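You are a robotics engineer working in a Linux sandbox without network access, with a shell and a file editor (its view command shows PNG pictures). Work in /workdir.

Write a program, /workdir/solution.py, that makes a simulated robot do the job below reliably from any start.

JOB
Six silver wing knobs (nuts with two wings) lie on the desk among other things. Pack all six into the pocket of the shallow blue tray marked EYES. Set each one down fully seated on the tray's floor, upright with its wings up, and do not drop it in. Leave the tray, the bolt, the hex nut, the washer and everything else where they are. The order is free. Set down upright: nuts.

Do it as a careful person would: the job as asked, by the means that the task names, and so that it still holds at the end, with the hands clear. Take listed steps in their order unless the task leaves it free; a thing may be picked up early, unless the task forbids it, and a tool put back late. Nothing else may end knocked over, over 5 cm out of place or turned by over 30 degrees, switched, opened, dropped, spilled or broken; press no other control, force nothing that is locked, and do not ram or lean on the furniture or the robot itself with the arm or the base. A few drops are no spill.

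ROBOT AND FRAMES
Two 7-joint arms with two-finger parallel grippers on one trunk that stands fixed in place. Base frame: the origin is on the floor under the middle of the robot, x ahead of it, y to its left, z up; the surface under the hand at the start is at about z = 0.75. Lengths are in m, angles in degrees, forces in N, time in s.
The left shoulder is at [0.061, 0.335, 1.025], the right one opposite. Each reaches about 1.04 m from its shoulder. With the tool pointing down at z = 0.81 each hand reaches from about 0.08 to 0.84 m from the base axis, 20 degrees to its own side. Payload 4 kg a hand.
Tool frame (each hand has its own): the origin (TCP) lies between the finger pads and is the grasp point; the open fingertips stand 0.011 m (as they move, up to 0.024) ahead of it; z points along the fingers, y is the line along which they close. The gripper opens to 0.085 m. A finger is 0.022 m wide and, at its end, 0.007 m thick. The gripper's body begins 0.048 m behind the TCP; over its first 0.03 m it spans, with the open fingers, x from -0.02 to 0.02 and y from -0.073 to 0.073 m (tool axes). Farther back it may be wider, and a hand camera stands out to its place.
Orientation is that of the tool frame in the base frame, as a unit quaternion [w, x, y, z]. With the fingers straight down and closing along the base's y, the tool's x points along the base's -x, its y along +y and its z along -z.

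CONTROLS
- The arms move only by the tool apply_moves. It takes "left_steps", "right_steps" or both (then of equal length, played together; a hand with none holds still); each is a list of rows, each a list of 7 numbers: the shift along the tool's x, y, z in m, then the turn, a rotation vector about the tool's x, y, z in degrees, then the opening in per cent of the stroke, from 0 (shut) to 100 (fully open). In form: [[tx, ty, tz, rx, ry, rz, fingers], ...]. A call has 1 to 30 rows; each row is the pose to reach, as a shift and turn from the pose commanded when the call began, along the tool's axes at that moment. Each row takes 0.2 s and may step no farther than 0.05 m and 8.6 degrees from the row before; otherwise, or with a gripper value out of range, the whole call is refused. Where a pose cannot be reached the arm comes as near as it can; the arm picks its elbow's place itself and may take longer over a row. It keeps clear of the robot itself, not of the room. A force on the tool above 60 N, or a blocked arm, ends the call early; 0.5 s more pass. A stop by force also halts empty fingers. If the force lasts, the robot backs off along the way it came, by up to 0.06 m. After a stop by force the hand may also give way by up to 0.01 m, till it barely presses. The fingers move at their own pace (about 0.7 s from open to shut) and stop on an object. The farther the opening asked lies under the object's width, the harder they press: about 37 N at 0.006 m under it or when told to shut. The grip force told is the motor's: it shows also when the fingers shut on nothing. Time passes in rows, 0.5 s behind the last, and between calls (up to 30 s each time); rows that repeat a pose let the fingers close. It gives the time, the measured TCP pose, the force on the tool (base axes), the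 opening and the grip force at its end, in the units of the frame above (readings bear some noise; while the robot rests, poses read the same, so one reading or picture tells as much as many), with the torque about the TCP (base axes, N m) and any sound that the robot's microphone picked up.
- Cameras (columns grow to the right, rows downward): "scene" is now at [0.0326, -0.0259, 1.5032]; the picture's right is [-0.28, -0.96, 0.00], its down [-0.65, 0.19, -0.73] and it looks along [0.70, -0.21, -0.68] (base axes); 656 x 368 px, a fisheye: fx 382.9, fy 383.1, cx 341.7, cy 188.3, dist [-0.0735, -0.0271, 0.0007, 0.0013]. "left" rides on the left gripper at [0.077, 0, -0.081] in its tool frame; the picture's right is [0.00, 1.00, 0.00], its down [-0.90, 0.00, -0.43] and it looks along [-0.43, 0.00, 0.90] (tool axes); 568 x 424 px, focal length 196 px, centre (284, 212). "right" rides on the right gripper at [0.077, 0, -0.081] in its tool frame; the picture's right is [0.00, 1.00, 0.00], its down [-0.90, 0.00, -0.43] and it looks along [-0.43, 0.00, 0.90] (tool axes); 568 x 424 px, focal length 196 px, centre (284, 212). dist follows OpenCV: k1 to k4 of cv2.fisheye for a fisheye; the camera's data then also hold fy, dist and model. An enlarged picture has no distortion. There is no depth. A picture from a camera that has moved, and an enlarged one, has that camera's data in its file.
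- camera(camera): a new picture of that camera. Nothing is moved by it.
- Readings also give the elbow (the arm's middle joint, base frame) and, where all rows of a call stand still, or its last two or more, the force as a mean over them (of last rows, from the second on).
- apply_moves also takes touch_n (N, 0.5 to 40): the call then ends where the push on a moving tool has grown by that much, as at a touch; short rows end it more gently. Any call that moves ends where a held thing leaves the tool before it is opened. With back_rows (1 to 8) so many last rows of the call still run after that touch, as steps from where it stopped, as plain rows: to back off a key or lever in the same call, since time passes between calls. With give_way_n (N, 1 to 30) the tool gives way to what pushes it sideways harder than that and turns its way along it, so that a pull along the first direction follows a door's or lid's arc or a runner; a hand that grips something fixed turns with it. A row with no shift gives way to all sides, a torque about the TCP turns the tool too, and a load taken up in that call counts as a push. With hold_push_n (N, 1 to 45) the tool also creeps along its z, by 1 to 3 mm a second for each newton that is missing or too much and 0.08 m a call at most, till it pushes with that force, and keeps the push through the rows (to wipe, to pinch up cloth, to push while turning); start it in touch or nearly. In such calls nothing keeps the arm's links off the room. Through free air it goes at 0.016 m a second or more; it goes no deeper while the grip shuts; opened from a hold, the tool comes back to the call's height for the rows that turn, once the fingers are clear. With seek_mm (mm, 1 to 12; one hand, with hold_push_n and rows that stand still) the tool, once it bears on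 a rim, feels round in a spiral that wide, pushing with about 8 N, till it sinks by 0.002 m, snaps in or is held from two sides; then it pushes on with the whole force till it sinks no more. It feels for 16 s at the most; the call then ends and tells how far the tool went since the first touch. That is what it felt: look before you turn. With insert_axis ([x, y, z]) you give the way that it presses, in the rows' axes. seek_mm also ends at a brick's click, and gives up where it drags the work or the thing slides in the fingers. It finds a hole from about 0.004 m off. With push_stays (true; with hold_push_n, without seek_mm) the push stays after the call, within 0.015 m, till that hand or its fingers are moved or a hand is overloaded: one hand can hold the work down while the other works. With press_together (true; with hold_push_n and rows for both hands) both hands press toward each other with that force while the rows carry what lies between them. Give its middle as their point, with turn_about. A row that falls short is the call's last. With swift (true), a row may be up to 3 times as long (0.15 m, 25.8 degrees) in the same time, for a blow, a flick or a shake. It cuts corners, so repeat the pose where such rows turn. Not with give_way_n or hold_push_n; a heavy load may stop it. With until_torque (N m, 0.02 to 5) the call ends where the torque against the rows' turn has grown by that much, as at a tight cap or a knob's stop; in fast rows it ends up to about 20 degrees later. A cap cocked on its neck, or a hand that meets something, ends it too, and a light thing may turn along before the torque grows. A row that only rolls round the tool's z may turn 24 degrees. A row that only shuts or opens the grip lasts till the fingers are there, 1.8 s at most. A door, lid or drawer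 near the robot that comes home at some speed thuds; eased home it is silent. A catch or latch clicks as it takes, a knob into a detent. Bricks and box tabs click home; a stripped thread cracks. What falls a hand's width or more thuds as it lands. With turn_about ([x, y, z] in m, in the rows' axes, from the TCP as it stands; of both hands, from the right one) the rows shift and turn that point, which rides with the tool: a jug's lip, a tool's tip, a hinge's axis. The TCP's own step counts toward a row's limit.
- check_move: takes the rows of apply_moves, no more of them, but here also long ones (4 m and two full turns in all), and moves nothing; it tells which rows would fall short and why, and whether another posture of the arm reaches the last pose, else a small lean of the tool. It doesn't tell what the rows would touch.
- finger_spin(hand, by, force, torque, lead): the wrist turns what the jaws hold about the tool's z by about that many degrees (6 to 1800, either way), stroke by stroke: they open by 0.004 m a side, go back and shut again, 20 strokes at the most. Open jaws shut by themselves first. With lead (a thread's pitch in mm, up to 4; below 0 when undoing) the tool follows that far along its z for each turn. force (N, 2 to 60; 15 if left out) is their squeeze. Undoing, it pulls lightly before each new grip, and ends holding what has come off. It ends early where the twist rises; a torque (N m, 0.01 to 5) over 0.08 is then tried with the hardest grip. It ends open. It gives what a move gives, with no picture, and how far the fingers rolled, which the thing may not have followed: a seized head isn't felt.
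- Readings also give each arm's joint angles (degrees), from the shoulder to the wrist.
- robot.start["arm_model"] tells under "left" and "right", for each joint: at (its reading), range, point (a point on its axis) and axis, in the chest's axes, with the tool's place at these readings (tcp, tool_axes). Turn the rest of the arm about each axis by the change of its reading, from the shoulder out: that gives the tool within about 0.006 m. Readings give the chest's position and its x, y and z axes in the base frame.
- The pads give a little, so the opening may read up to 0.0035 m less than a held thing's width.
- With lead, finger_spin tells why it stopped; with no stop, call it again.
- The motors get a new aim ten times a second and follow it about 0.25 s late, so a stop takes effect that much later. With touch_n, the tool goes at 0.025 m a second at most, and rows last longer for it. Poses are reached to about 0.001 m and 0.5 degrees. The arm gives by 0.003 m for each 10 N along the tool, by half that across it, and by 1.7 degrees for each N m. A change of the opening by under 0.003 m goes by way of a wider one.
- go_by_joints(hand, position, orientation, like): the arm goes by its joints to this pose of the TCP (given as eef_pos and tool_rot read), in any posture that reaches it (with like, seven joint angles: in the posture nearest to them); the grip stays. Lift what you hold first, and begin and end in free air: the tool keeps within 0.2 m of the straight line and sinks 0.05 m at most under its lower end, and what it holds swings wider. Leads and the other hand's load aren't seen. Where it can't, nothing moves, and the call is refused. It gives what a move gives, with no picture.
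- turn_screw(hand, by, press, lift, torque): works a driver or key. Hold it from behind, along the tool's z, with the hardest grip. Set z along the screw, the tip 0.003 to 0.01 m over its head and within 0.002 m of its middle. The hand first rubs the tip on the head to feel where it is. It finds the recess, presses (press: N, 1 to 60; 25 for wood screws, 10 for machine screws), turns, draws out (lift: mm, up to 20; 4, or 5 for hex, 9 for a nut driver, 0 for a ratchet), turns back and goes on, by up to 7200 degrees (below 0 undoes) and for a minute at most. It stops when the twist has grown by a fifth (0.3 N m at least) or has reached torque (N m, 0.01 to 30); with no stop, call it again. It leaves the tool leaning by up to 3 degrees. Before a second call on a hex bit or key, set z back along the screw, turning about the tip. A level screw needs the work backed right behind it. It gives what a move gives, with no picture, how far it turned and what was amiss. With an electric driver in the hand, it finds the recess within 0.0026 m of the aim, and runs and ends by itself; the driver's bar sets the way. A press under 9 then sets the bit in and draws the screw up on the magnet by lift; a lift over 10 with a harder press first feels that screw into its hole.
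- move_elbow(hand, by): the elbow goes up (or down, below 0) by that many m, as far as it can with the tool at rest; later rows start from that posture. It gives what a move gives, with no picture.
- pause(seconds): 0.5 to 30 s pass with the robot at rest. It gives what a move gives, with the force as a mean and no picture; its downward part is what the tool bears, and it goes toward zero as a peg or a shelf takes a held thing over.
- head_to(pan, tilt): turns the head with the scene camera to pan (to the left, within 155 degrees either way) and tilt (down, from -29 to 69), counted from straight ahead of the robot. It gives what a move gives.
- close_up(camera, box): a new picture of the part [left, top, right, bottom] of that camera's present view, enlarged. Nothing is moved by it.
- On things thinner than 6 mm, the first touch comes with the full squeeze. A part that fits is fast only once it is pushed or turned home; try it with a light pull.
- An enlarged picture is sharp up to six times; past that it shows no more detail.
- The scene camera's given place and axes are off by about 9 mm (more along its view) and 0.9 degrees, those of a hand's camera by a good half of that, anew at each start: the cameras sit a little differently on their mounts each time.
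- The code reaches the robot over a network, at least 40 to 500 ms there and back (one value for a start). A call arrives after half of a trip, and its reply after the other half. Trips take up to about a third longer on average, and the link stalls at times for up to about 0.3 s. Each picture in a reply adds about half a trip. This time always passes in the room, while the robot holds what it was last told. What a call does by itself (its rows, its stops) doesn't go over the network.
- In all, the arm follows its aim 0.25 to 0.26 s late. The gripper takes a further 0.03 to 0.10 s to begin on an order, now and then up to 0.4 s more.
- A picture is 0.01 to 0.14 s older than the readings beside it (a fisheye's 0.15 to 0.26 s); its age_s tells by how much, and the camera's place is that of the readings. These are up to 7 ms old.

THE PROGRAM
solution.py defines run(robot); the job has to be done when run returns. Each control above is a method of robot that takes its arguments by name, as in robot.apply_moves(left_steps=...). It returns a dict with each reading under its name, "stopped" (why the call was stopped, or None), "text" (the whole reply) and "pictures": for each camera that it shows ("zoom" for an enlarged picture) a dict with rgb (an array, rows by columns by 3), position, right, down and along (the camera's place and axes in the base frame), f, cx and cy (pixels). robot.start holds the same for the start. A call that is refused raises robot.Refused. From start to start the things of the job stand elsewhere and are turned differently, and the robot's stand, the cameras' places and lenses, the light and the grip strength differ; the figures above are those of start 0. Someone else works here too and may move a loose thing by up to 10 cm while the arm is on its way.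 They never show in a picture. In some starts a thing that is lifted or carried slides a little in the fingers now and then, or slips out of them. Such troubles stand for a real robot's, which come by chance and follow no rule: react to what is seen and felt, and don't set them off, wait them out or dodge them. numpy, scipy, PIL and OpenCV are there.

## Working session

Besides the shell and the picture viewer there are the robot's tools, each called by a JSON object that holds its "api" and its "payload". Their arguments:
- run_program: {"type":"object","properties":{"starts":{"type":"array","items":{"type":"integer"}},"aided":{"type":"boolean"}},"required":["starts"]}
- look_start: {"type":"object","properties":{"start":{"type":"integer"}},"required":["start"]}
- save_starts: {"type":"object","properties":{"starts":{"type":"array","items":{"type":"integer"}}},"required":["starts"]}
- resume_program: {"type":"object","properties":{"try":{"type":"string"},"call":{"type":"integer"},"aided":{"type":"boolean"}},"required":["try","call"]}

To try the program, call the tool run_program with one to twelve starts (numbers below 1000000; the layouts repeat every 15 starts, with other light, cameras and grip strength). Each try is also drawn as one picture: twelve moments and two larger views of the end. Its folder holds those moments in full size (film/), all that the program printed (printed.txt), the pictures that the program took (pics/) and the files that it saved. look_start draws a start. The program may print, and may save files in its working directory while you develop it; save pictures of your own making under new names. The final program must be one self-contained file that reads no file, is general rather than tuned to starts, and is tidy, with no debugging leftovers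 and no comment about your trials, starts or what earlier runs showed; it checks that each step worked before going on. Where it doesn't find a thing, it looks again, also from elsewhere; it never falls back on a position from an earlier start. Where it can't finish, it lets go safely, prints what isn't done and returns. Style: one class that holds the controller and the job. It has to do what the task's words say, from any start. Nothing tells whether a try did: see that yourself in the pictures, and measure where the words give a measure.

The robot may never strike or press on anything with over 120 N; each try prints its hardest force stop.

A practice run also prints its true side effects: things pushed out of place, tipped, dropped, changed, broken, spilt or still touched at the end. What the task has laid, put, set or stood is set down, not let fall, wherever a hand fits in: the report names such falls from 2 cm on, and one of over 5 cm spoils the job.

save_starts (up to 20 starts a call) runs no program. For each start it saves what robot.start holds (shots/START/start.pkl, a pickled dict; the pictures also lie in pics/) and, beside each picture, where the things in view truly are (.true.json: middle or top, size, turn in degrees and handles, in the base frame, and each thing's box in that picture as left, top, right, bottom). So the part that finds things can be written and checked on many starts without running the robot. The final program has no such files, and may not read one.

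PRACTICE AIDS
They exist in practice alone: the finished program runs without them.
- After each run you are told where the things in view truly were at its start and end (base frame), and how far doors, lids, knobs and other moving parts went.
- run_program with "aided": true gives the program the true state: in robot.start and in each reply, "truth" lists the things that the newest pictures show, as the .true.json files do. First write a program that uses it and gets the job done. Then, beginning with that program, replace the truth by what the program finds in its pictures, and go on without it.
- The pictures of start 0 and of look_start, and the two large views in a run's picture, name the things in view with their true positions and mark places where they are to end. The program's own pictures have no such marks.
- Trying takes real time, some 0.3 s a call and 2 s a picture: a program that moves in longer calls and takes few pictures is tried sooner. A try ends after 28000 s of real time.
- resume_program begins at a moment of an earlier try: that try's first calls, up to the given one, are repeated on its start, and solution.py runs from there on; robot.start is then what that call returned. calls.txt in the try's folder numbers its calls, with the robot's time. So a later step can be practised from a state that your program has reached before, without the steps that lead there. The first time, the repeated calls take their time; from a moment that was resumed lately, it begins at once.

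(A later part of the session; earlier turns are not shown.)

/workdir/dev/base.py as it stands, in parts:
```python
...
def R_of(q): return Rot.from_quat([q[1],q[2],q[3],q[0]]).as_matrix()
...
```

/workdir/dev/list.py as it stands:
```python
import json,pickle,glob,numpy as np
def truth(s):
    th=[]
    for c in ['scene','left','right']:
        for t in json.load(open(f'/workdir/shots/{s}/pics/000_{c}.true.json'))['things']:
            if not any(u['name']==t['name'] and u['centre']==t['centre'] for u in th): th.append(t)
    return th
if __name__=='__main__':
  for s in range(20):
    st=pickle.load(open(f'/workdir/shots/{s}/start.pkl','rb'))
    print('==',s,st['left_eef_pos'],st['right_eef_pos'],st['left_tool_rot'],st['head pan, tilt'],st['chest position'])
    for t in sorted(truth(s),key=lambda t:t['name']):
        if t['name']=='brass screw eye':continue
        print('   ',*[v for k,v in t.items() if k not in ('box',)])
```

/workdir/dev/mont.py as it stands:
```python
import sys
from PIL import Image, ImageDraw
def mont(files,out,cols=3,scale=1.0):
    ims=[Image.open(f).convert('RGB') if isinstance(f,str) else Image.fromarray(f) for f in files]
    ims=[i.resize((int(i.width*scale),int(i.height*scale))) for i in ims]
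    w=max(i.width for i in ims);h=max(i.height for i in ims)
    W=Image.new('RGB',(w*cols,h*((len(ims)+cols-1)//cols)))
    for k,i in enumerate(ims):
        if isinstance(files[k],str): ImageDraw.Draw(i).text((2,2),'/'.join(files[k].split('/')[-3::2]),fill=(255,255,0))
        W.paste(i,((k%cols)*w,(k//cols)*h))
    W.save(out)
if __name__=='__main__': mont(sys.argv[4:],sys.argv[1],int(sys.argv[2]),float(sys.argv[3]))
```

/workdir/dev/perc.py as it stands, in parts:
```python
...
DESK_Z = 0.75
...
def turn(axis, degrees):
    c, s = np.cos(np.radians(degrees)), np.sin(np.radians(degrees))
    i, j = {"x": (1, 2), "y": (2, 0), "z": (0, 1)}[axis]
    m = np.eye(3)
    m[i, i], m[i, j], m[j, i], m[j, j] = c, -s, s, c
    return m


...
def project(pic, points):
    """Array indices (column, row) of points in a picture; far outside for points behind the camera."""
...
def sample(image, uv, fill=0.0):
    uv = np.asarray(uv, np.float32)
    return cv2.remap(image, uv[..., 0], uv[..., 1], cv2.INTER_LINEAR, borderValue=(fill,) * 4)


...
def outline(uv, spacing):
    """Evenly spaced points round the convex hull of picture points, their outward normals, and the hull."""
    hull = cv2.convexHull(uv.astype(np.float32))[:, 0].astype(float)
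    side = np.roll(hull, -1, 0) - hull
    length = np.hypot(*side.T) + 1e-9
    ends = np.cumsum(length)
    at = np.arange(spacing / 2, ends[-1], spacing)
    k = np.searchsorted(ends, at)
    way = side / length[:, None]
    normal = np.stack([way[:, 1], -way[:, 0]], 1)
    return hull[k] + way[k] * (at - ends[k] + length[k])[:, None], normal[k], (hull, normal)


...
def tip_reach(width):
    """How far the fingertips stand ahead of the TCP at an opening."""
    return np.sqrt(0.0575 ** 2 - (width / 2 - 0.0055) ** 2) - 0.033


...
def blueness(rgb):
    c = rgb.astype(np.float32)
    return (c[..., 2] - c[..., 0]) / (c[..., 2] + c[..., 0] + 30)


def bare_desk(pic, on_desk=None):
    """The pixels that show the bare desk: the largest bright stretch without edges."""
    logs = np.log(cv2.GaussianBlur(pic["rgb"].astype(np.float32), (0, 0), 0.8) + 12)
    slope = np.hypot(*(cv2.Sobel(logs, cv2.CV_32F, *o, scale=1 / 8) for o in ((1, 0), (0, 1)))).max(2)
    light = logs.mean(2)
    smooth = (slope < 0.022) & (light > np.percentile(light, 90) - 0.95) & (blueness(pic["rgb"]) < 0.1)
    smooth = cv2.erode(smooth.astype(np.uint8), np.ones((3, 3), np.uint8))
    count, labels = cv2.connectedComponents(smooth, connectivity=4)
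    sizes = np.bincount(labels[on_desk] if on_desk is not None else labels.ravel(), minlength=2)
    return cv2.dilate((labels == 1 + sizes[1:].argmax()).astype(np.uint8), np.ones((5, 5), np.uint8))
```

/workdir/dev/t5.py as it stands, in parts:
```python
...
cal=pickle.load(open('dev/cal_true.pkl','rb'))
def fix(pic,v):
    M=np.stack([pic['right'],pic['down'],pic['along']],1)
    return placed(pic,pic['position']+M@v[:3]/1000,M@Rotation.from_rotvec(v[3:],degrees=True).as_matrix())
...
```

View /workdir/start0/pics/000_scene.png

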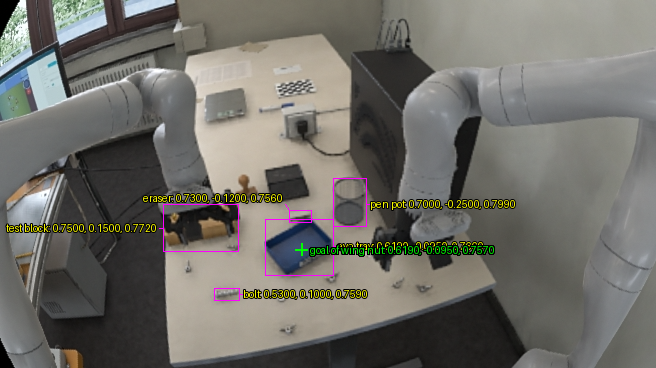

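```bash
cd /workdir; cat > dev/t7.py <<'E'
import pickle,sys
sys.path.insert(0,'dev')
from mont import mont
ims=[]
for s in (1,11,21):
    L=pickle.load(open(f'runs/004_start{s}/log.pkl','rb'))
    for n,r,l in L:
        if n in('scene','survey_left','survey_right'):
            ims.append(list(r['pictures'].values())[0]['rgb'])
mont(ims,'dev/m.png',3,0.9)
st=pickle.load(open('shots/0/start.pkl','rb'))
print(st.keys()); print(st['arm_model'])
print({k:v for k,v in st['pictures']['scene'].items() if k!='rgb'})
E
python dev/t7.py; python - <<'E'
import sys; sys.path.insert(0,'/workdir/dev')
from list import truth
import numpy as np
for s in range(15):
    T=truth(s)
    w=[t for t in T if 'tower' in t['name'] or 'computer' in t['name'] or 'pc' in t['name'].lower()]
    if s==0: print([(t['name'],t.get('size')) for t in T])
    print(s,'tray',[(np.round(t['centre'][:2],3).tolist(),round(t['yaw'])) for t in T if t['name']=='eye tray'],'nuts',[(round(t['centre'][0],3),round(t['centre'][1],3),round(t['yaw'])) for t in T if t['name']=='wing nut'])
E
```

```text
dict_keys(['stopped', 'text', 'time_s', 'left_eef_pos', 'left_tool_rot', 'left_contact_force', 'left_moment', 'left_grip_width', 'left_grip_force', 'left_joint angles', 'left_elbow', 'right_eef_pos', 'right_tool_rot', 'right_contact_force', 'right_moment', 'right_grip_width', 'right_grip_force', 'right_joint angles', 'right_elbow', 'chest position', 'chest axes', 'head pan, tilt', 'pictures', 'arm_model'])
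{'left': {'at': [11.57, 36.94, -27.18, 74.56, 16.75, 72.38, 140.92], 'range': [[-175.0, 175.0], [-126.0, 126.0], [-175.0, 175.0], [2.0, 145.0], [-175.0, 175.0], [-117.0, 117.0], [-175.0, 175.0]], 'point': [[0.06, 0.33, -0.1284], [0.0611, 0.3353, 0.0], [0.1862, 0.3162, 0.1681], [0.3067, 0.2857, 0.338], [0.4575, 0.1554, 0.2767], [0.5358, 0.0916, 0.2447], [0.5357, 0.0914, 0.0772]], 'axis': [[0.0, 0.0, -1.0], [0.2005, 0.9797, 0.0], [0.5888, -0.1205, 0.7992], [0.536, 0.7983, -0.2746], [0.7399, -0.6009, -0.3025], [0.6304, 0.7762, 0.0], [0.0002, -0.0001, -1.0]], 'slides': [False, False, False, False, False, False, False], 'tcp': [0.5357, 0.0914, -0.0648], 'tool_axes': [[-1.0, 0.0001, -0.0002], [0.0001, 1.0, -0.0001], [0.0002, -0.0001, -1.0]]}, 'right': {'at': [-41.98, 22.34, -70.79, 112.79, 24.06, 61.71, 140.67], 'range': [[-175.0, 175.0], [-126.0, 126.0], [-175.0, 175.0], [2.0, 145.0], [-175.0, 175.0], [-117.0, 117.0], [-175.0, 175.0]], 'point': [[0.06, -0.33, -0.1284], [0.0564, -0.334, 0.0], [0.1116, -0.3922, 0.1946], [0.1683, -0.4404, 0.3915], [0.3076, -0.3188, 0.2951], [0.3797, -0.2596, 0.2449], [0.3796, -0.2594, 0.0774]], 'axis': [[0.0, 0.0, 1.0], [0.6689, 0.7434, 0.0], [-0.2826, 0.2542, -0.9249], [-0.4293, 0.8288, 0.3589], [-0.6815, -0.558, 0.4735], [-0.6336, 0.7736, -0.0002], [-0.0005, -0.0002, 1.0]], 'slides': [False, False, False, False, False, False, False], 'tcp': [0.3797, -0.2594, -0.0646], 'tool_axes': [[-1.0, 0.0002, -0.0005], [0.0002, 1.0, 0.0002], [0.0005, 0.0002, -1.0]]}}
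{'position': array([ 0.0326, -0.0259,  1.5032]), 'right': array([-0.2808, -0.9598,  0.    ]), 'down': array([-0.6528,  0.191 , -0.733 ]), 'along': array([ 0.7036, -0.2059, -0.6802]), 'f': 382.9, 'cx': 341.7, 'cy': 188.3, 'fy': 383.1, 'dist': array([-0.0735, -0.0271,  0.0007,  0.0013]), 'model': 'fisheye', 'age_s': 0.185}
[('wing nut', [0.038, 0.012, 0.019]), ('eye tray', [0.14, 0.1, 0.032]), ('wing nut', [0.038, 0.012, 0.019]), ('wing nut', [0.038, 0.012, 0.019]), ('wing nut', [0.038, 0.012, 0.019]), ('wing nut', [0.038, 0.012, 0.019]), ('wing nut', [0.038, 0.012, 0.019]), ('bolt', [0.058, 0.02, 0.017]), ('nut', [0.019, 0.016, 0.008]), ('brass screw eye', [0.009, 0.036, 0.085]), ('brass screw eye', [0.009, 0.036, 0.085]), ('washer', [0.024, 0.024, 0.003]), ('brass screw eye', [0.009, 0.036, 0.085]), ('test block', [0.2, 0.07, 0.045]), ('eraser', [0.055, 0.022, 0.012]), ('pen pot', [0.08, 0.08, 0.098])]
0 tray [([0.619, -0.095], -69)] nuts [(0.624, 0.194, 164), (0.663, 0.066, 85), (0.405, -0.022, -81), (0.511, -0.149, -78), (0.45, -0.289, 108), (0.42, -0.342, 64)]
1 tray [([0.559, -0.104], 136)] nuts [(0.37, 0.141, 119), (0.6, 0.119, 9), (0.408, 0.037, 12), (0.481, -0.341, -4), (0.379, -0.076, -59), (0.403, -0.342, -108)]
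2 tray [([0.667, -0.051], -26)] nuts [(0.646, 0.203, 125), (0.534, 0.063, 118), (0.562, -0.191, 30), (0.457, 0.141, -76), (0.462, -0.1, 84), (0.493, -0.383, -13)]
3 tray [([0.584, -0.04], 99)] nuts [(0.514, 0.166, 28), (0.426, 0.219, 146), (0.416, 0.018, -88), (0.385, -0.064, 125), (0.559, -0.199, 7), (0.406, -0.303, 100)]
4 tray [([0.626, 0.041], -171)] nuts [(0.466, 0.191, 86), (0.524, 0.231, -16), (0.437, 0.131, -154), (0.515, -0.138, -98), (0.436, -0.234, -43), (0.461, -0.1, 59)]
5 tray [([0.545, -0.175], -172)] nuts [(0.591, 0.084, 5), (0.478, 0.021, -177), (0.414, -0.01, 62), (0.607, 0.003, -29), (0.621, -0.339, -53), (0.51, -0.291, 21)]
6 tray [([0.59, -0.08], -90)] nuts [(0.571, 0.198, 143), (0.438, -0.017, -117), (0.483, -0.036, -141), (0.414, -0.074, 57), (0.547, -0.208, 81), (0.427, -0.404, -174)]
7 tray [([0.602, 0.045], 1)] nuts [(0.519, 0.221, -165), (0.616, 0.158, -65), (0.455, -0.091, -92), (0.483, 0.064, 33), (0.404, -0.162, 88), (0.604, -0.129, 2)]
8 tray [([0.581, -0.051], 103)] nuts [(0.649, 0.16, 78), (0.397, 0.098, 112), (0.55, 0.185, 107), (0.476, 0.013, -157), (0.567, -0.217, 12), (0.609, -0.265, 131)]
9 tray [([0.644, 0.064], -86)] nuts [(0.57, 0.287, 53), (0.42, 0.145, 45), (0.512, -0.021, -126), (0.46, -0.104, -143), (0.453, -0.319, -36), (0.565, -0.085, -8)]
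10 tray [([0.777, 0.012], 115)] nuts [(0.81, 0.161, 149), (0.626, 0.19, -31), (0.679, 0.232, 113), (0.651, -0.04, 72), (0.642, -0.111, 108), (0.681, -0.307, 12)]
11 tray [([0.596, -0.114], 165)] nuts [(0.442, 0.038, 4), (0.602, 0.164, -47), (0.653, 0.012, 61), (0.435, -0.086, 109), (0.508, -0.405, 83), (0.595, -0.274, 55)]
12 tray [([0.691, 0.084], 100)] nuts [(0.51, 0.278, 54), (0.71, 0.243, 3), (0.472, 0.104, 123), (0.521, -0.217, -48), (0.511, -0.027, 147), (0.562, -0.326, 140)]
13 tray [([0.695, 0.015], 89)] nuts [(0.604, 0.234, 70), (0.522, 0.175, -117), (0.482, 0.013, -118), (0.45, -0.256, -149), (0.55, -0.341, 103), (0.583, -0.098, -103)]
14 tray [([0.69, -0.089], -101)] nuts [(0.597, -0.12, -113), (0.699, 0.077, -5), (0.498, -0.036, 132), (0.45, -0.352, 133), (0.536, -0.161, 142), (0.487, -0.218, -145)]
```

View /workdir/dev/m.png

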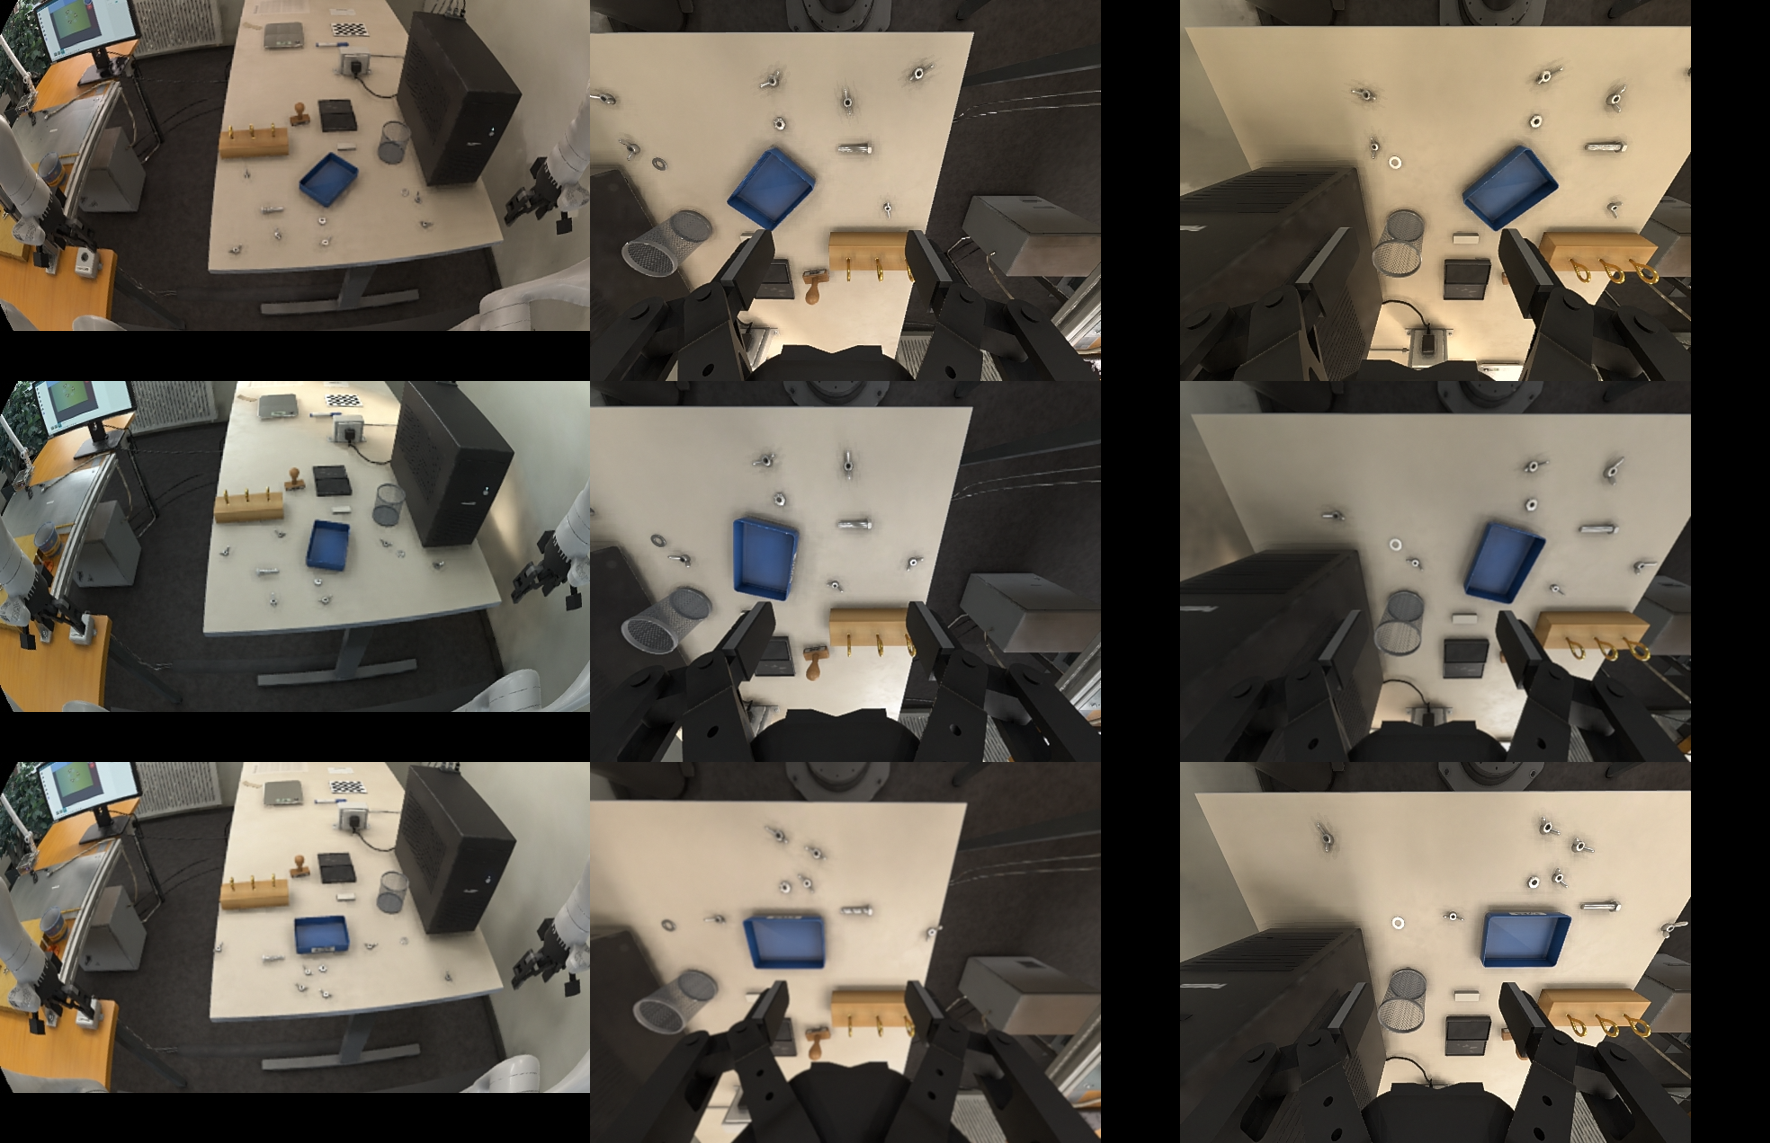

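```bash
cd /workdir; cat > dev/perc2.py <<'E'
from perc import *
CELL = 0.002
CORNER = np.array([0.15, -0.7])
GRID = (480, 620)
LEVELS = 1e-3 * np.r_[0:60:4, 60:140:10, 140:451:50]
TRAY_HALF, TRAY_HEIGHT, TRAY_CORNER, TRAY_WALL = np.array([0.0695, 0.0495]), 0.032, 0.007, 0.002

def disc(radius):
    n = 2 * round(radius / CELL) + 1
    return cv2.getStructuringElement(cv2.MORPH_ELLIPSE, (n, n))

def from_above(pic, image, z):
    """An image of the picture's size as it lies on the map's cells at height z."""
    lens = np.array([[pic["f"], 0, pic["cx"] - 0.5], [0, pic["f"], pic["cy"] - 0.5], [0, 0, 1]])
    plane = np.column_stack([(0, CELL, 0), (CELL, 0, 0), np.array([*CORNER, z]) - pic["position"]])
    to_picture = lens @ np.array([pic["right"], pic["down"], pic["along"]]) @ plane
    warped = cv2.warpPerspective(image, to_picture, GRID[::-1], flags=cv2.INTER_NEAREST | cv2.WARP_INVERSE_MAP)
    a,b,c=to_picture[2]
    return warped*((a*np.arange(GRID[1])[None]+b*np.arange(GRID[0])[:,None]+c)>0)

def surfaces(pic):
    logs = np.log(cv2.GaussianBlur(pic["rgb"].astype(np.float32), (0, 0), 0.8) + 12)
    slope = np.hypot(*(cv2.Sobel(logs, cv2.CV_32F, *o, scale=1 / 8) for o in ((1, 0), (0, 1)))).max(2)
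    blue = blueness(cv2.GaussianBlur(pic["rgb"], (0, 0), 0.8)) > 0.15
    return bare_desk(pic), blue

def tray_rim(tray, inset=0.0):
    corners = (TRAY_HALF - TRAY_CORNER) * [(1, 1), (-1, 1), (-1, -1), (1, -1)]
    a = np.radians(90 * np.arange(4)[:, None] + np.linspace(0, 90, 4))
    points = corners[:, None] + (TRAY_CORNER - inset) * np.stack([np.cos(a), np.sin(a)], -1)
    return points.reshape(-1, 2) @ turn("z", tray[2])[:2, :2].T + tray[:2]

def fit_tray(pic, starts):
    rgb = cv2.GaussianBlur(pic["rgb"], (0, 0), 0.6)
    blue = np.clip((blueness(rgb) - 0.03) / 0.2, 0, 1)
    light = rgb.mean(2).astype(np.float32)
    desk = (1 - blue) * np.clip(light / np.percentile(light, 90) * 5 - 1.25, 0, 1)
    both = np.dstack([blue, desk]).astype(np.float32)

    def score(v, offsets):
        rim = tray_rim(v * (0.001, 0.001, 1))
        corners = [np.c_[rim, np.full(len(rim), DESK_Z + z)] for z in (0, TRAY_HEIGHT)]
        uv = np.clip(project(pic, np.vstack(corners)), -2000, 2000)
        points, normals, _ = outline(uv, 4)
        steps = np.array(offsets)[:, None, None] * normals
        inside, outside = sample(both, points - steps), sample(both, points + steps)
        return (inside[..., 0] * outside[..., 1]).mean()
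    def climb(v, offsets, size):
        return optimize.minimize(lambda v: -score(v, offsets), v, method="Nelder-Mead", options=dict(
            initial_simplex=v + np.vstack([np.zeros(3), size * np.eye(3)]), xatol=size / 15, fatol=1))
    best = min((climb(np.array(s) * (1000, 1000, 1), (2, 5, 10, 20), 12) for s in starts), key=lambda r: r.fun)
    best = climb(climb(best.x, (1, 2, 4), 3).x, (0.7, 1.5), 1)
    return best.x * (0.001, 0.001, 1), score(best.x,(2,))
E
cat > dev/t8.py <<'E'
import pickle,sys,time
sys.path.insert(0,'dev')
from perc2 import *
from mont import mont
from t5 import fix,cal
ims=[]
for s in (1,11,21):
    L=pickle.load(open(f'runs/004_start{s}/log.pkl','rb'))
    T=[t for n,r,l in L[:1] for t in r['truth']]
    tr=[t for t in T if t['name']=='eye tray'][0]
    top=np.full(GRID,LEVELS[-1],np.float32)
    for n,r,l in L:
        if n.split('_')[0] in('survey','look','tray') and '_z_' not in n:
            h=n.split('_')[1]; pic=fix(r['pictures'][h],cal[s,h][0])
            t0=time.time()
            bare,blue=surfaces(pic)
            if n.startswith('survey'):
              for z in LEVELS[:-1]:
                seen=from_above(pic,cv2.erode(bare,np.ones((3,3),np.uint8)),DESK_Z+z)>0
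                top[seen]=np.minimum(top[seen],z)
            t1=time.time()
            b=from_above(pic,blue.astype(np.uint8),DESK_Z+0.016)
            b=cv2.morphologyEx(b,cv2.MORPH_OPEN,disc(0.008))
            k,lab,st,cen=cv2.connectedComponentsWithStats(b)
            if k>1:
                j=1+st[1:,4].argmax(); c=CORNER+cen[j][::-1]*CELL
                v,sc=fit_tray(pic,[(*c,y) for y in range(0,180,45)])
                print(s,n,'area',st[j,4]*4,'err',np.round((v[:2]-tr['centre'][:2])*1000,1),round((v[2]-tr['yaw']+90)%180-90,1),'score %.2f'%sc,'t %.2f %.2f'%(t1-t0,time.time()-t1))
    im=cv2.applyColorMap(np.clip(top/0.15*255,0,255).astype(np.uint8),cv2.COLORMAP_JET)[::-1,::-1,::-1].copy()
    ims.append(im)
mont(ims,'dev/m.png',3,1)
E
python dev/t8.py
```

```text
1 survey_left area 14916 err [ 1.6 -2.2] -0.0 score 0.85 t 0.23 0.19
1 look_left area 14564 err [ 2.4 -2.6] -0.0 score 0.46 t 0.09 0.21
1 look_left area 7872 err [-0.1 -1.6] -0.1 score 0.18 t 0.10 0.28
1 tray_left area 13008 err [-0.8 -0.4] -0.4 score 0.65 t 0.10 0.21
1 survey_right area 12452 err [-0.5 -1.3] -0.4 score 0.66 t 0.24 0.19
1 look_right area 7984 err [-0.  -0.8] 0.2 score 0.49 t 0.10 0.26
1 look_right area 12848 err [-0.1 -0.8] -0.3 score 0.70 t 0.10 0.23
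1 look_right area 16396 err [-0.1 -0.4] -0.2 score 0.54 t 0.10 0.22
1 tray_right area 4668 err [ 0.2 -0.5] -0.3 score 0.87 t 0.09 0.17
11 survey_left area 15960 err [-0.2 -0.8] -0.0 score 0.81 t 0.20 0.17
11 look_left area 6768 err [-3.5 29.3] 44.0 score 0.10 t 0.07 0.17
11 look_left area 17228 err [ 0.2 -0.3] -0.6 score 0.58 t 0.11 0.25
11 look_left area 4564 err [-0.5 -0.4] -0.3 score 0.18 t 0.09 0.31
11 tray_left area 15008 err [-0.3  0.9] -0.1 score 0.88 t 0.10 0.20
11 survey_right area 15536 err [-0.4 -1.3] -0.2 score 0.69 t 0.25 0.22
11 look_right area 20260 err [ 3.6 -2.7] -1.4 score 0.37 t 0.11 0.21
11 look_right area 14428 err [-0.2  0.1] -0.2 score 0.47 t 0.09 0.23
11 look_right area 17544 err [ 0.5 -0.6] -0.1 score 0.82 t 0.11 0.21
11 tray_right area 14696 err [-0.2 -0.5] -0.1 score 0.88 t 0.10 0.22
21 survey_left area 12128 err [-2.6  1.4] 0.5 score 0.54 t 0.18 0.20
21 look_left area 11956 err [ 3. -4.] 1.0 score 0.34 t 0.08 0.26
21 look_left area 14124 err [-2.7  0.4] 0.4 score 0.45 t 0.10 0.16
21 look_left area 12844 err [-2.4  0. ] 0.4 score 0.67 t 0.09 0.23
21 tray_left area 13416 err [-0.4  0.3] -0.1 score 0.82 t 0.06 0.22
21 survey_right area 12684 err [-0.7 -1.1] -0.0 score 0.57 t 0.25 0.21
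21 look_right area 16440 err [0.2 4.1] 2.8 score 0.29 t 0.08 0.19
21 look_right area 13600 err [-0.5 -0.7] 0.1 score 0.47 t 0.09 0.28
21 look_right area 16624 err [-0.5 -0.7] 0.1 score 0.72 t 0.09 0.23
21 tray_right area 12900 err [-0.4 -0.6] -0.1 score 0.85 t 0.10 0.20
```

View /workdir/dev/m.png

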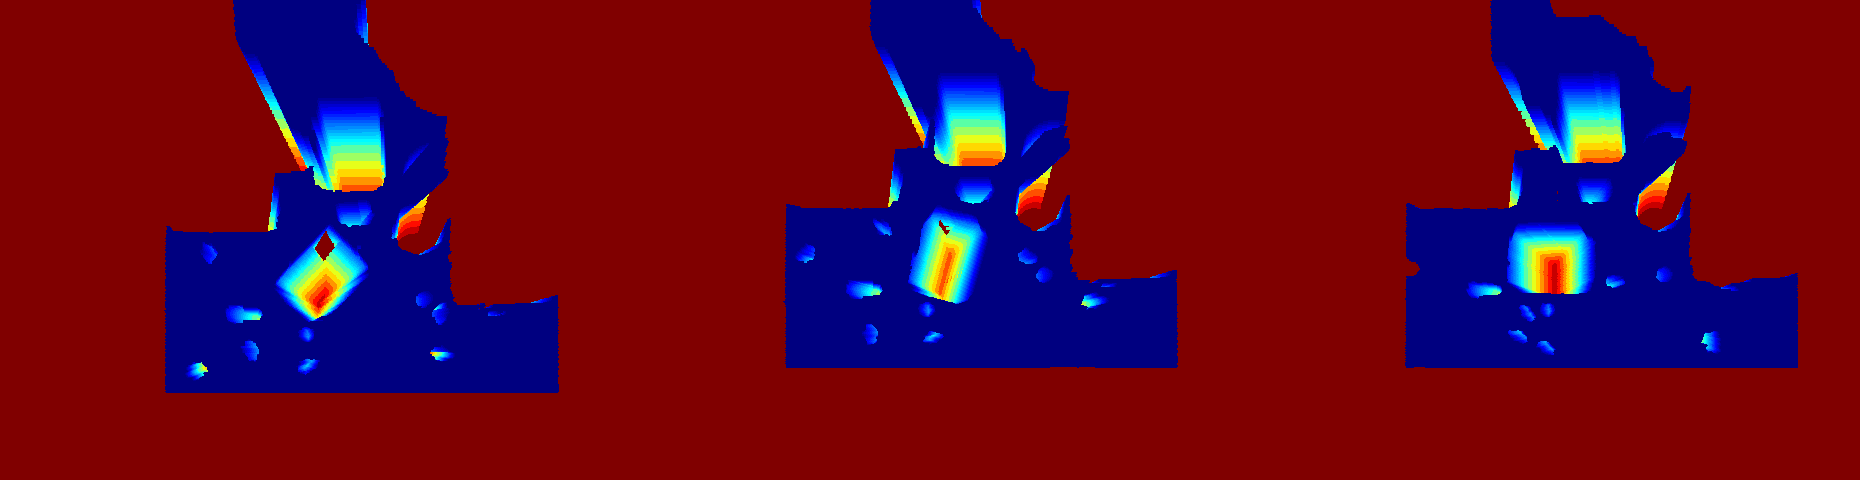

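```bash
cd /workdir; cat > dev/t9.py <<'E'
import pickle,sys,glob,numpy as np
sys.path.insert(0,'dev')
from base import R_of
def unit(v): return v/np.linalg.norm(v)
def model(side,p,R,elbow):
    z=R[:,2]; w=np.array(p)-0.3096*z; S=np.array([0.061,side*0.335,1.025]); u=w-S; d=np.linalg.norm(u); u/=d
    up=unit(np.array([0,0,1])-u*u[2]); out=side*unit(np.cross([0,0,1],u))
    e=np.array(elbow)-S
    sw=np.degrees(np.arctan2(e@out,e@up))
    a=(0.4208**2-0.3143**2+d*d)/(2*d); r=np.sqrt(max(0.4208**2-a*a,0)); ph=np.radians(22)
    E=S+a*u+r*(np.cos(ph)*up+np.sin(ph)*out); f=unit(w-E)
    return 'd %.3f swivel %4.0f bend %4.0f rel %4.0f j2 %3.0f'%(d,sw,np.degrees(np.arccos(f@z)),np.degrees(np.arctan2(-f@R[:,1],-f@R[:,0]))%360,np.degrees(np.arccos((E-S)[2]/0.4208)))
for s in range(15):
    st=pickle.load(open(f'shots/{s}/start.pkl','rb'))
    print(s,*[str(np.round(st[h+'_eef_pos'],2).tolist())+str(np.round(st[h+'_joint angles']).astype(int).tolist())+' '+model(sg,st[h+'_eef_pos'],R_of(st[h+'_tool_rot']),st[h+'_elbow'])[8:20] for h,sg in(('left',1),('right',-1))])
for s in (11,):
    for n,r,l in pickle.load(open(f'runs/004_start{s}/log.pkl','rb')):
        if '_z' in n or n=='scene': continue
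        h=n.split('_')[1]; sg=1 if h=='left' else -1
        print(n,np.round(l[h+'_eef_pos'],2),np.round(l[h+'_joint angles']).astype(int),model(sg,l[h+'_eef_pos'],R_of(l[h+'_tool_rot']),l[h+'_elbow']))
L=pickle.load(open(f'runs/004_start11/log.pkl','rb'))
print({k:v for k,v in L[1][1]['pictures']['zoom'].items() if k!='rgb'},L[1][1]['pictures']['zoom']['rgb'].shape)
E
python dev/t9.py
```

```text
0 [0.54, 0.09, 0.96][12, 37, -27, 75, 17, 72, 141] swivel   18  [0.38, -0.26, 0.96][-42, 22, -71, 113, 24, 62, 141] swivel   26 
1 [0.52, 0.17, 0.97][1, 30, -29, 84, 15, 69, 148] swivel   16  [0.43, -0.33, 1.06][122, -39, 80, 96, 39, 91, 137] swivel   56 
2 [0.53, 0.13, 1.0][6, 32, -29, 75, 15, 77, 145] swivel   18  [0.49, -0.23, 1.01][-20, 28, -51, 88, 22, 75, 147] swivel   26 
3 [0.49, 0.23, 0.98][-15, 28, -43, 91, 20, 69, 148] swivel   22  [0.47, -0.27, 1.03][-38, 37, -81, 89, 37, 86, 136] swivel   48 
4 [0.54, 0.31, 0.99][-28, 35, -52, 82, 28, 77, 154] swivel   31  [0.52, -0.17, 1.01][-6, 31, -42, 80, 21, 76, 143] swivel   24 
5 [0.46, 0.59, 1.05][-8, 26, 40, 78, -16, 83, -133] swivel  -19  [0.51, -0.39, 1.02][32, 30, 63, 87, -26, 80, -147] swivel  -33 
6 [0.53, 0.14, 1.02][6, 30, -28, 74, 14, 79, 147] swivel   17  [0.56, -0.3, 0.96][-30, 48, -68, 80, 44, 82, 142] swivel   49 
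7 [0.52, 0.26, 1.01][-31, 40, -71, 84, 37, 83, 139] swivel   45  [0.52, -0.17, 1.02][-4, 30, -39, 78, 19, 78, 145] swivel   23 
8 [0.48, 0.25, 1.04][-26, 28, -59, 85, 24, 81, 147] swivel   29  [0.5, -0.22, 1.03][-23, 32, -62, 83, 29, 81, 140] swivel   35 
9 [0.48, 0.25, 0.99][-17, 25, -40, 92, 17, 69, 153] swivel   19  [0.48, -0.26, 1.02][-36, 39, -80, 90, 38, 84, 134] swivel   48 
10 [0.43, 0.16, 1.05][-2, 18, -37, 88, 11, 78, 144] swivel   14  [0.49, -0.23, 1.02][-21, 28, -52, 87, 22, 76, 147] swivel   26 
11 [0.52, 0.15, 1.02][5, 30, -28, 76, 14, 78, 148] swivel   16  [0.45, -0.31, 1.03][-48, 39, -89, 94, 39, 87, 136] swivel   52 
12 [0.51, 0.2, 0.99][-6, 28, -35, 86, 16, 71, 149] swivel   18  [0.49, -0.24, 1.0][-21, 28, -51, 90, 23, 73, 147] swivel   26 
13 [0.49, 0.23, 1.02][-23, 31, -58, 85, 26, 79, 143] swivel   32  [0.49, -0.23, 1.02][-26, 32, -64, 86, 29, 80, 140] swivel   36 
14 [0.46, 0.04, 1.0][24, 29, -20, 79, 10, 74, 136] swivel   11  [0.51, -0.33, 0.98][-40, 43, -75, 89, 42, 80, 142] swivel   49 
survey_left [0.54 0.03 0.99] [  9  48 -54  61  37  87 125] d 0.633 swivel   42 bend   82 rel   45 j2  41
fing_left [0.53 0.03 0.86] [  7  54 -51  77  42  69 118] d 0.577 swivel   41 bend   62 rel   50 j2  46
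look_left [0.63 0.17 0.88] [ -6  57 -52  65  42  76 139] d 0.619 swivel   43 bend   70 rel   31 j2  49
look_left [0.47 0.05 0.88] [ 14  39 -33  91  24  58  86] d 0.520 swivel   22 bend   58 rel   95 j2  38
look_left [0.66 0.04 0.88] [ 19  60 -21  42  18  80  67] d 0.688 swivel   20 bend   81 rel  115 j2  60
tray_left [ 0.6  -0.12  0.88] [ 35  67 -24  25  22  90  85] d 0.720 swivel   26 bend   91 rel   95 j2  67
survey_right [ 0.54 -0.24  0.99] [-25  46 -73  79  44  86 134] d 0.564 swivel   52 bend   75 rel  332 j2  32
fing_right [ 0.53 -0.24  0.86] [-25  54 -67  94  53  69 125] d 0.500 swivel   51 bend   54 rel  325 j2  39
look_right [ 0.45 -0.41  0.88] [-55  49 -75 108  52  67 141] d 0.432 swivel   52 bend   51 rel  344 j2  30
look_right [ 0.62 -0.25  0.9 ] [-18  54 -57  71  44  77 104] d 0.596 swivel   45 bend   69 rel  296 j2  45
look_right [ 0.44 -0.12  0.88] [ -2  38 -49 101  33  57  40] d 0.469 swivel   29 bend   54 rel  226 j2  34
tray_right [ 0.59 -0.12  0.88] [ -2  55 -52  70  42  74  81] d 0.601 swivel   42 bend   67 rel  272 j2  47
{'position': array([ 0.0265, -0.0072,  1.4891]), 'right': array([-0.0866, -0.9962,  0.    ]), 'down': array([-0.7858,  0.0683, -0.6147]), 'along': array([ 0.6123, -0.0532, -0.7888]), 'f': 1016.1, 'cx': 579.6, 'cy': 349.0, 'age_s': 0.177} (656, 656, 3)
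```

```bash
cd /workdir; cat > dev/core.py <<'E'
"""Packs the six wing nuts into the blue tray, each set down upright on its floor.

A hand's pose is (x, y, z, yaw, tilt): the fingers point down, lean by `tilt` about the line along which they
close, and are turned by `yaw` about the vertical. Yaw is not wrapped, as the wrist cannot turn round and round.
Things are found by fitting their edges to the hand cameras' pictures. Whatever is not seen to be bare desk is
an obstacle in a height map, against which all grips and routes are planned.
"""
import cv2
import numpy as np
from scipy import ndimage, optimize
from scipy.spatial.transform import Rotation

NUT_COUNT = 6
DESK_Z = 0.75

# The wing nut, with its wings along x and its origin half way up.
NUT_MIDDLE, HUB_HEIGHT, HUB_FOOT, HUB_TOP, BORE, WING_HALF = 0.0096, 0.0092, 0.008, 0.0063, 0.00365, 0.00135
WING_OUTLINE = 1e-3 * np.array([(7.6, 2.7), (15.7, 9.7), (18.0, 13.0), (19.1, 15.7), (18.5, 18.0), (16.2, 19.1),
                                (14.0, 18.6), (12.5, 17.0), (5.4, 9.0)])
RESTS = {"upright": (0.0, NUT_MIDDLE), "lying": (114.0, 0.0052)}  # roll about the wings, height of the origin

# The tray, with its long side along x, and the six places in it, where the wings lie along y.
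TRAY_HALF = np.array([0.0695, 0.0495])
TRAY_HEIGHT, TRAY_CORNER, TRAY_WALL = 0.032, 0.007, 0.002
SLOTS = [(x, y) for x in (0.0, -0.037, 0.037) for y in (-0.022, 0.022)]

# The robot.
SIDES = {"left": 1, "right": -1}
SHOULDER = np.array([0.061, 0.335, 1.025])
UPPER_ARM, FOREARM, WRIST, SWIVEL, STROKE = 0.4208, 0.3143, 0.3096, np.radians(22), 0.085
POSTURE = [-15, 28, -45, 88, 20, 75, 145]
EYE = np.array([0.0772, -0.0002, -0.0814])
EYE_AXES = np.array([[0, 1, 0], [-0.9026, 0, -0.4305], [-0.4305, 0, 0.9026]]).T
PAD_EDGES = 1e-3 * np.array([[(-11.6, 0, -6.4), (-11.6, 0, -37.4)], [(10.4, 1.6, -5.4), (10.4, 1.6, -37.4)],
                             [(10.4, 6.8, -5.4), (10.4, 6.8, -37.4)], [(9.2, 0.3, -2.3), (9.2, 6.5, -2.3)],
                             [(10.4, 2, -38.2), (10.4, 6.5, -38.2)]])
TILTS = (0, 10, -10, 17, -17, 24, -24, 31, -31)
SKEWS = (0, 17, -17)
PICK_GAP, RELEASE_GAP = 0.012, 0.005  # how much wider than the nut the fingers open
CARRY_HEIGHT = 0.042  # of the nut's underside over the desk

# The height map.
CELL, CORNER, GRID = 0.002, np.array([0.15, -0.7]), (480, 620)
LEVELS = 1e-3 * np.r_[0:60:4, 60:140:10, 140:451:50]


def turn(axis, degrees):
    c, s = np.cos(np.radians(degrees)), np.sin(np.radians(degrees))
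    i, j = {"x": (1, 2), "y": (2, 0), "z": (0, 1)}[axis]
    m = np.eye(3)
    m[i, i], m[i, j], m[j, i], m[j, j] = c, -s, s, c
    return m


def unit(v):
    return v / np.linalg.norm(v, axis=-1, keepdims=True)


def apart(a, b):
    """The level distance between points."""
    return np.linalg.norm(np.asarray(a)[..., :2] - np.asarray(b)[..., :2], axis=-1)


def ring(radius, z, n=24):
    a = np.linspace(0, 2 * np.pi, n, endpoint=False)
    return np.stack([radius * np.cos(a), radius * np.sin(a), np.full(n, z)], 1)


def climb(score, start, steps, fineness):
    """The best point of a score near a start."""
    start, steps = np.array(start, float), np.array(steps, float)
    options = dict(initial_simplex=np.vstack([np.zeros(len(start)), np.eye(len(start))]), xatol=fineness, fatol=1,
                   maxfev=50 * len(start))
    best = optimize.minimize(lambda v: -score(start + v * steps), 0 * start, method="Nelder-Mead", options=options)
    return start + best.x * steps


# ---------------------------------------------------------------------------------------------------- shapes

HUB = np.vstack([ring(HUB_FOOT, -NUT_MIDDLE), ring(HUB_TOP, HUB_HEIGHT - NUT_MIDDLE)])
WINGS = [np.array([(side * u, t, z - NUT_MIDDLE) for u, z in WING_OUTLINE for t in (-WING_HALF, WING_HALF)])
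         for side in (1, -1)]
FACES = {1: [ring(r, HUB_HEIGHT - NUT_MIDDLE) for r in (BORE, HUB_TOP)],
         -1: [ring(r, -NUT_MIDDLE) for r in (BORE, HUB_FOOT)]}
NUT_POINTS = np.vstack([HUB[::2], *WINGS])


def nut_axes(nut):
    return turn("z", nut["yaw"]) @ turn("x", RESTS[nut["rest"]][0])


def tray_rim(tray, inset=0.0):
    """The outline of a tray that stands at (x, y, yaw)."""
    corners = (TRAY_HALF - TRAY_CORNER) * [(1, 1), (-1, 1), (-1, -1), (1, -1)]
    a = np.radians(90 * np.arange(4)[:, None] + np.linspace(0, 90, 4))
    points = corners[:, None] + (TRAY_CORNER - inset) * np.stack([np.cos(a), np.sin(a)], -1)
    return points.reshape(-1, 2) @ turn("z", tray[2])[:2, :2].T + tray[:2]


def tool_axes(poses):
    yaw, tilt = np.radians(poses[..., 3]), np.radians(poses[..., 4])
    cy, sy, ct, st = np.cos(yaw), np.sin(yaw), np.cos(tilt), np.sin(tilt)
    rows = [(-cy * ct, -sy, -cy * st), (-sy * ct, cy, -sy * st), (st, 0 * st, -ct)]
    return np.stack([np.stack(row, -1) for row in rows], -2)


def raised(poses, by):
    return poses + np.array([0, 0, by, 0, 0])


def tip_reach(width):
    """How far the fingertips stand ahead of the TCP at an opening."""
    return np.sqrt(0.0575 ** 2 - (width / 2 - 0.0055) ** 2) - 0.033


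def box_edges(low, high, step):
    ticks = [np.linspace(a, b, 1 + int(np.ceil((b - a) / step))) for a, b in zip(low, high)]
    points = np.stack(np.meshgrid(*ticks), -1).reshape(-1, 3)
    return points[(np.isclose(points, low) | np.isclose(points, high)).sum(1) >= 2]


def hand_shape(width, load=None, step=0.0035):
    """Balls (x, y, z, radius) in the tool frame that cover the hand at an opening, and the points of its load."""
    tip, half = tip_reach(width), width / 2
    finger = [((-0.011, half, tip - 0.006), (0.011, half + 0.007, tip), step, 0.0),
              ((-0.011, half, tip - 0.038), (0.011, half + 0.013, tip - 0.006), step, 0.0),
              ((-0.02, 0, tip - 0.046), (0.02, half + 0.024, tip - 0.04), 2 * step, 0.0),
              ((-0.02, 0, tip - 0.065), (0.02, half + 0.033, tip - 0.05), 3 * step, 0.002),
              ((-0.02, 0, -0.08), (0.02, max(0.066, half + 0.033), -0.052), 4 * step, 0.003)]
    body = [((-0.057, -0.019, -0.12), (0, 0.019, -0.08), 4 * step, 0.004),
            ((0.04, -0.022, -0.116), (0.096, 0.022, -0.082), 4 * step, 0.004),
            ((0, -0.045, -0.16), (0.074, 0.045, -0.128), 6 * step, 0.004)]
    fingers, bodies = ([np.insert(box_edges(*box), 3, radius, 1) for *box, radius in part] for part in (finger, body))
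    column = [(0, 0, z, 0.05 if z > -0.25 else 0.07) for z in np.arange(-0.085, -0.34, -0.02)]
    carried = [] if load is None else [np.insert(load, 3, 0.0, 1)]
    return np.vstack(fingers + [f * (1, -1, 1, 1) for f in fingers] + bodies + [column] + carried)


def arm_shape(side, poses):
    """Wrist and elbow at these poses, and how far, in degrees or mm, the arm is beyond what it does with ease."""
    axes = tool_axes(poses)
    wrist = poses[..., :3] - WRIST * axes[..., 2]
    shoulder = SHOULDER * (1, side, 1)
    span = np.linalg.norm(wrist - shoulder, axis=-1, keepdims=True)
    way = (wrist - shoulder) / span
    out = unit(np.cross((0, 0, 1), way))
    along = (UPPER_ARM ** 2 - FOREARM ** 2 + span ** 2) / (2 * span)
    across = np.sqrt(np.maximum(UPPER_ARM ** 2 - along ** 2, 0))
    elbow = shoulder + along * way + across * (np.cos(SWIVEL) * np.cross(way, out) + side * np.sin(SWIVEL) * out)
    forearm = np.einsum("...i,...ij->...j", unit(wrist - elbow), axes)
    bend = np.degrees(np.arccos(forearm[..., 2]))
    roughly = poses[..., 3] - np.degrees(np.arctan2(way[..., 1], way[..., 0]))
    roll = roughly + (np.degrees(np.arctan2(-forearm[..., 1], -forearm[..., 0])) - roughly + 180) % 360 - 180
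    beyond = [1000 * (span[..., 0] - 0.721), 1000 * (0.27 - apart(wrist, shoulder)), bend - 108, 22 - bend,
              np.abs(roll - 180) - 140, 1000 * (0.3 - poses[..., 0]), 1000 * (-0.25 - side * poses[..., 1])]
    return wrist, elbow, np.max(beyond, 0)


# -------------------------------------------------------------------------------------------------- pictures

def project(pic, points):
    """Array indices (column, row) of points in a picture."""
    d = np.asarray(points) - pic["position"]
    depth = np.maximum(d @ pic["along"], 1e-3)
    return np.stack([pic["cx"] + pic["f"] * (d @ pic["right"]) / depth,
                     pic["cy"] + pic["f"] * (d @ pic["down"]) / depth], -1) - 0.5


def on_plane(pic, uv, z):
    """The point at height z that a picture shows at (column, row)."""
    ray = pic["f"] * pic["along"] + (uv[0] + 0.5 - pic["cx"]) * pic["right"] + (uv[1] + 0.5 - pic["cy"]) * pic["down"]
    return pic["position"] + ray * (z - pic["position"][2]) / ray[2]


def shifted(pic, offset):
    """A picture with its camera moved by (right, down, along) and rolled about its view."""
    axes = np.column_stack([pic["right"], pic["down"], pic["along"]])
    right, down, along = (axes @ turn("z", offset[3])).T
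    return dict(pic, position=pic["position"] + axes @ offset[:3], right=right, down=down, along=along)


def sample(image, uv):
    uv = np.asarray(uv, np.float32)
    return cv2.remap(image, uv[..., 0], uv[..., 1], cv2.INTER_LINEAR)


def patch(pic, point, half, pixel):
    """The picture as its camera would take it when aimed at the point, at a set scale."""
    along = unit(point - pic["position"])
    right = unit(pic["right"] - along * (along @ pic["right"]))
    down = np.cross(along, right)
    n = 2 * int(half / pixel)
    t = (np.arange(n) + 0.5 - n / 2) * pixel
    uv = project(pic, point + t[None, :, None] * right + t[:, None, None] * down).astype(np.float32)
    shrink = np.linalg.norm(uv[n // 2, n // 2] - uv[n // 2, n // 2 - 1])
    rgb = cv2.GaussianBlur(pic["rgb"], (0, 0), 0.45 * shrink) if 1.2 < shrink < 10 else pic["rgb"]
    rgb = cv2.remap(rgb, uv[..., 0], uv[..., 1], cv2.INTER_CUBIC, borderMode=cv2.BORDER_REPLICATE)
    return dict(rgb=rgb, position=pic["position"], right=right, down=down, along=along, cx=n / 2, cy=n / 2,
                f=np.linalg.norm(point - pic["position"]) / pixel)


def gradients(rgb, blur):
    logs = np.log(cv2.GaussianBlur(rgb.astype(np.float32), (0, 0), blur) + 12)
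    return logs, cv2.Sobel(logs, cv2.CV_32F, 1, 0, scale=1 / 8), cv2.Sobel(logs, cv2.CV_32F, 0, 1, scale=1 / 8)


def edge_field(rgb, blur, soft):
    """Edge strength, which saturates at a slope of `soft`, times (cos, sin) of twice the edge normal's angle."""
    _, gx, gy = gradients(rgb, blur)
    power = (gx * gx + gy * gy).mean(2) + soft ** 2
    return np.dstack([(gx * gx - gy * gy).mean(2), (2 * gx * gy).mean(2)]) / power[..., None]


def doubled(normals):
    x, y = normals.T
    return np.stack([x * x - y * y, 2 * x * y], 1)


def blueness(rgb):
    c = cv2.GaussianBlur(rgb.astype(np.float32), (0, 0), 0.6)
    return (c[..., 2] - c[..., 0]) / (c[..., 2] + c[..., 0] + 30)


def bare_desk(pic):
    """The pixels that show the bare desk: the largest bright stretch without edges."""
    logs, gx, gy = gradients(pic["rgb"], 0.8)
    light = logs.mean(2)
    smooth = (np.hypot(gx, gy).max(2) < 0.022) & (light > np.percentile(light, 90) - 0.95)
    smooth = cv2.erode((smooth & (blueness(pic["rgb"]) < 0.1)).astype(np.uint8), np.ones((3, 3), np.uint8))
    labels = cv2.connectedComponents(smooth, connectivity=4)[1]
    largest = 1 + np.bincount(labels.ravel(), minlength=2)[1:].argmax()
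    return cv2.dilate((labels == largest).astype(np.uint8), np.ones((5, 5), np.uint8))


def outline(uv, spacing):
    """Evenly spaced points round the convex hull of picture points, their outward normals, and the hull."""
    hull = cv2.convexHull(uv.astype(np.float32))[:, 0].astype(float)
    side = np.roll(hull, -1, 0) - hull
    length = np.hypot(*side.T) + 1e-9
    ends = np.cumsum(length)
    at = np.linspace(0, ends[-1], 1 + int(ends[-1] / spacing), endpoint=False)
    k = np.searchsorted(ends, at)
    way = side / length[:, None]
    normal = np.stack([way[:, 1], -way[:, 0]], 1)
    return hull[k] + way[k] * (at - ends[k] + length[k])[:, None], normal[k], (hull, normal)


def depth_in(points, hull):
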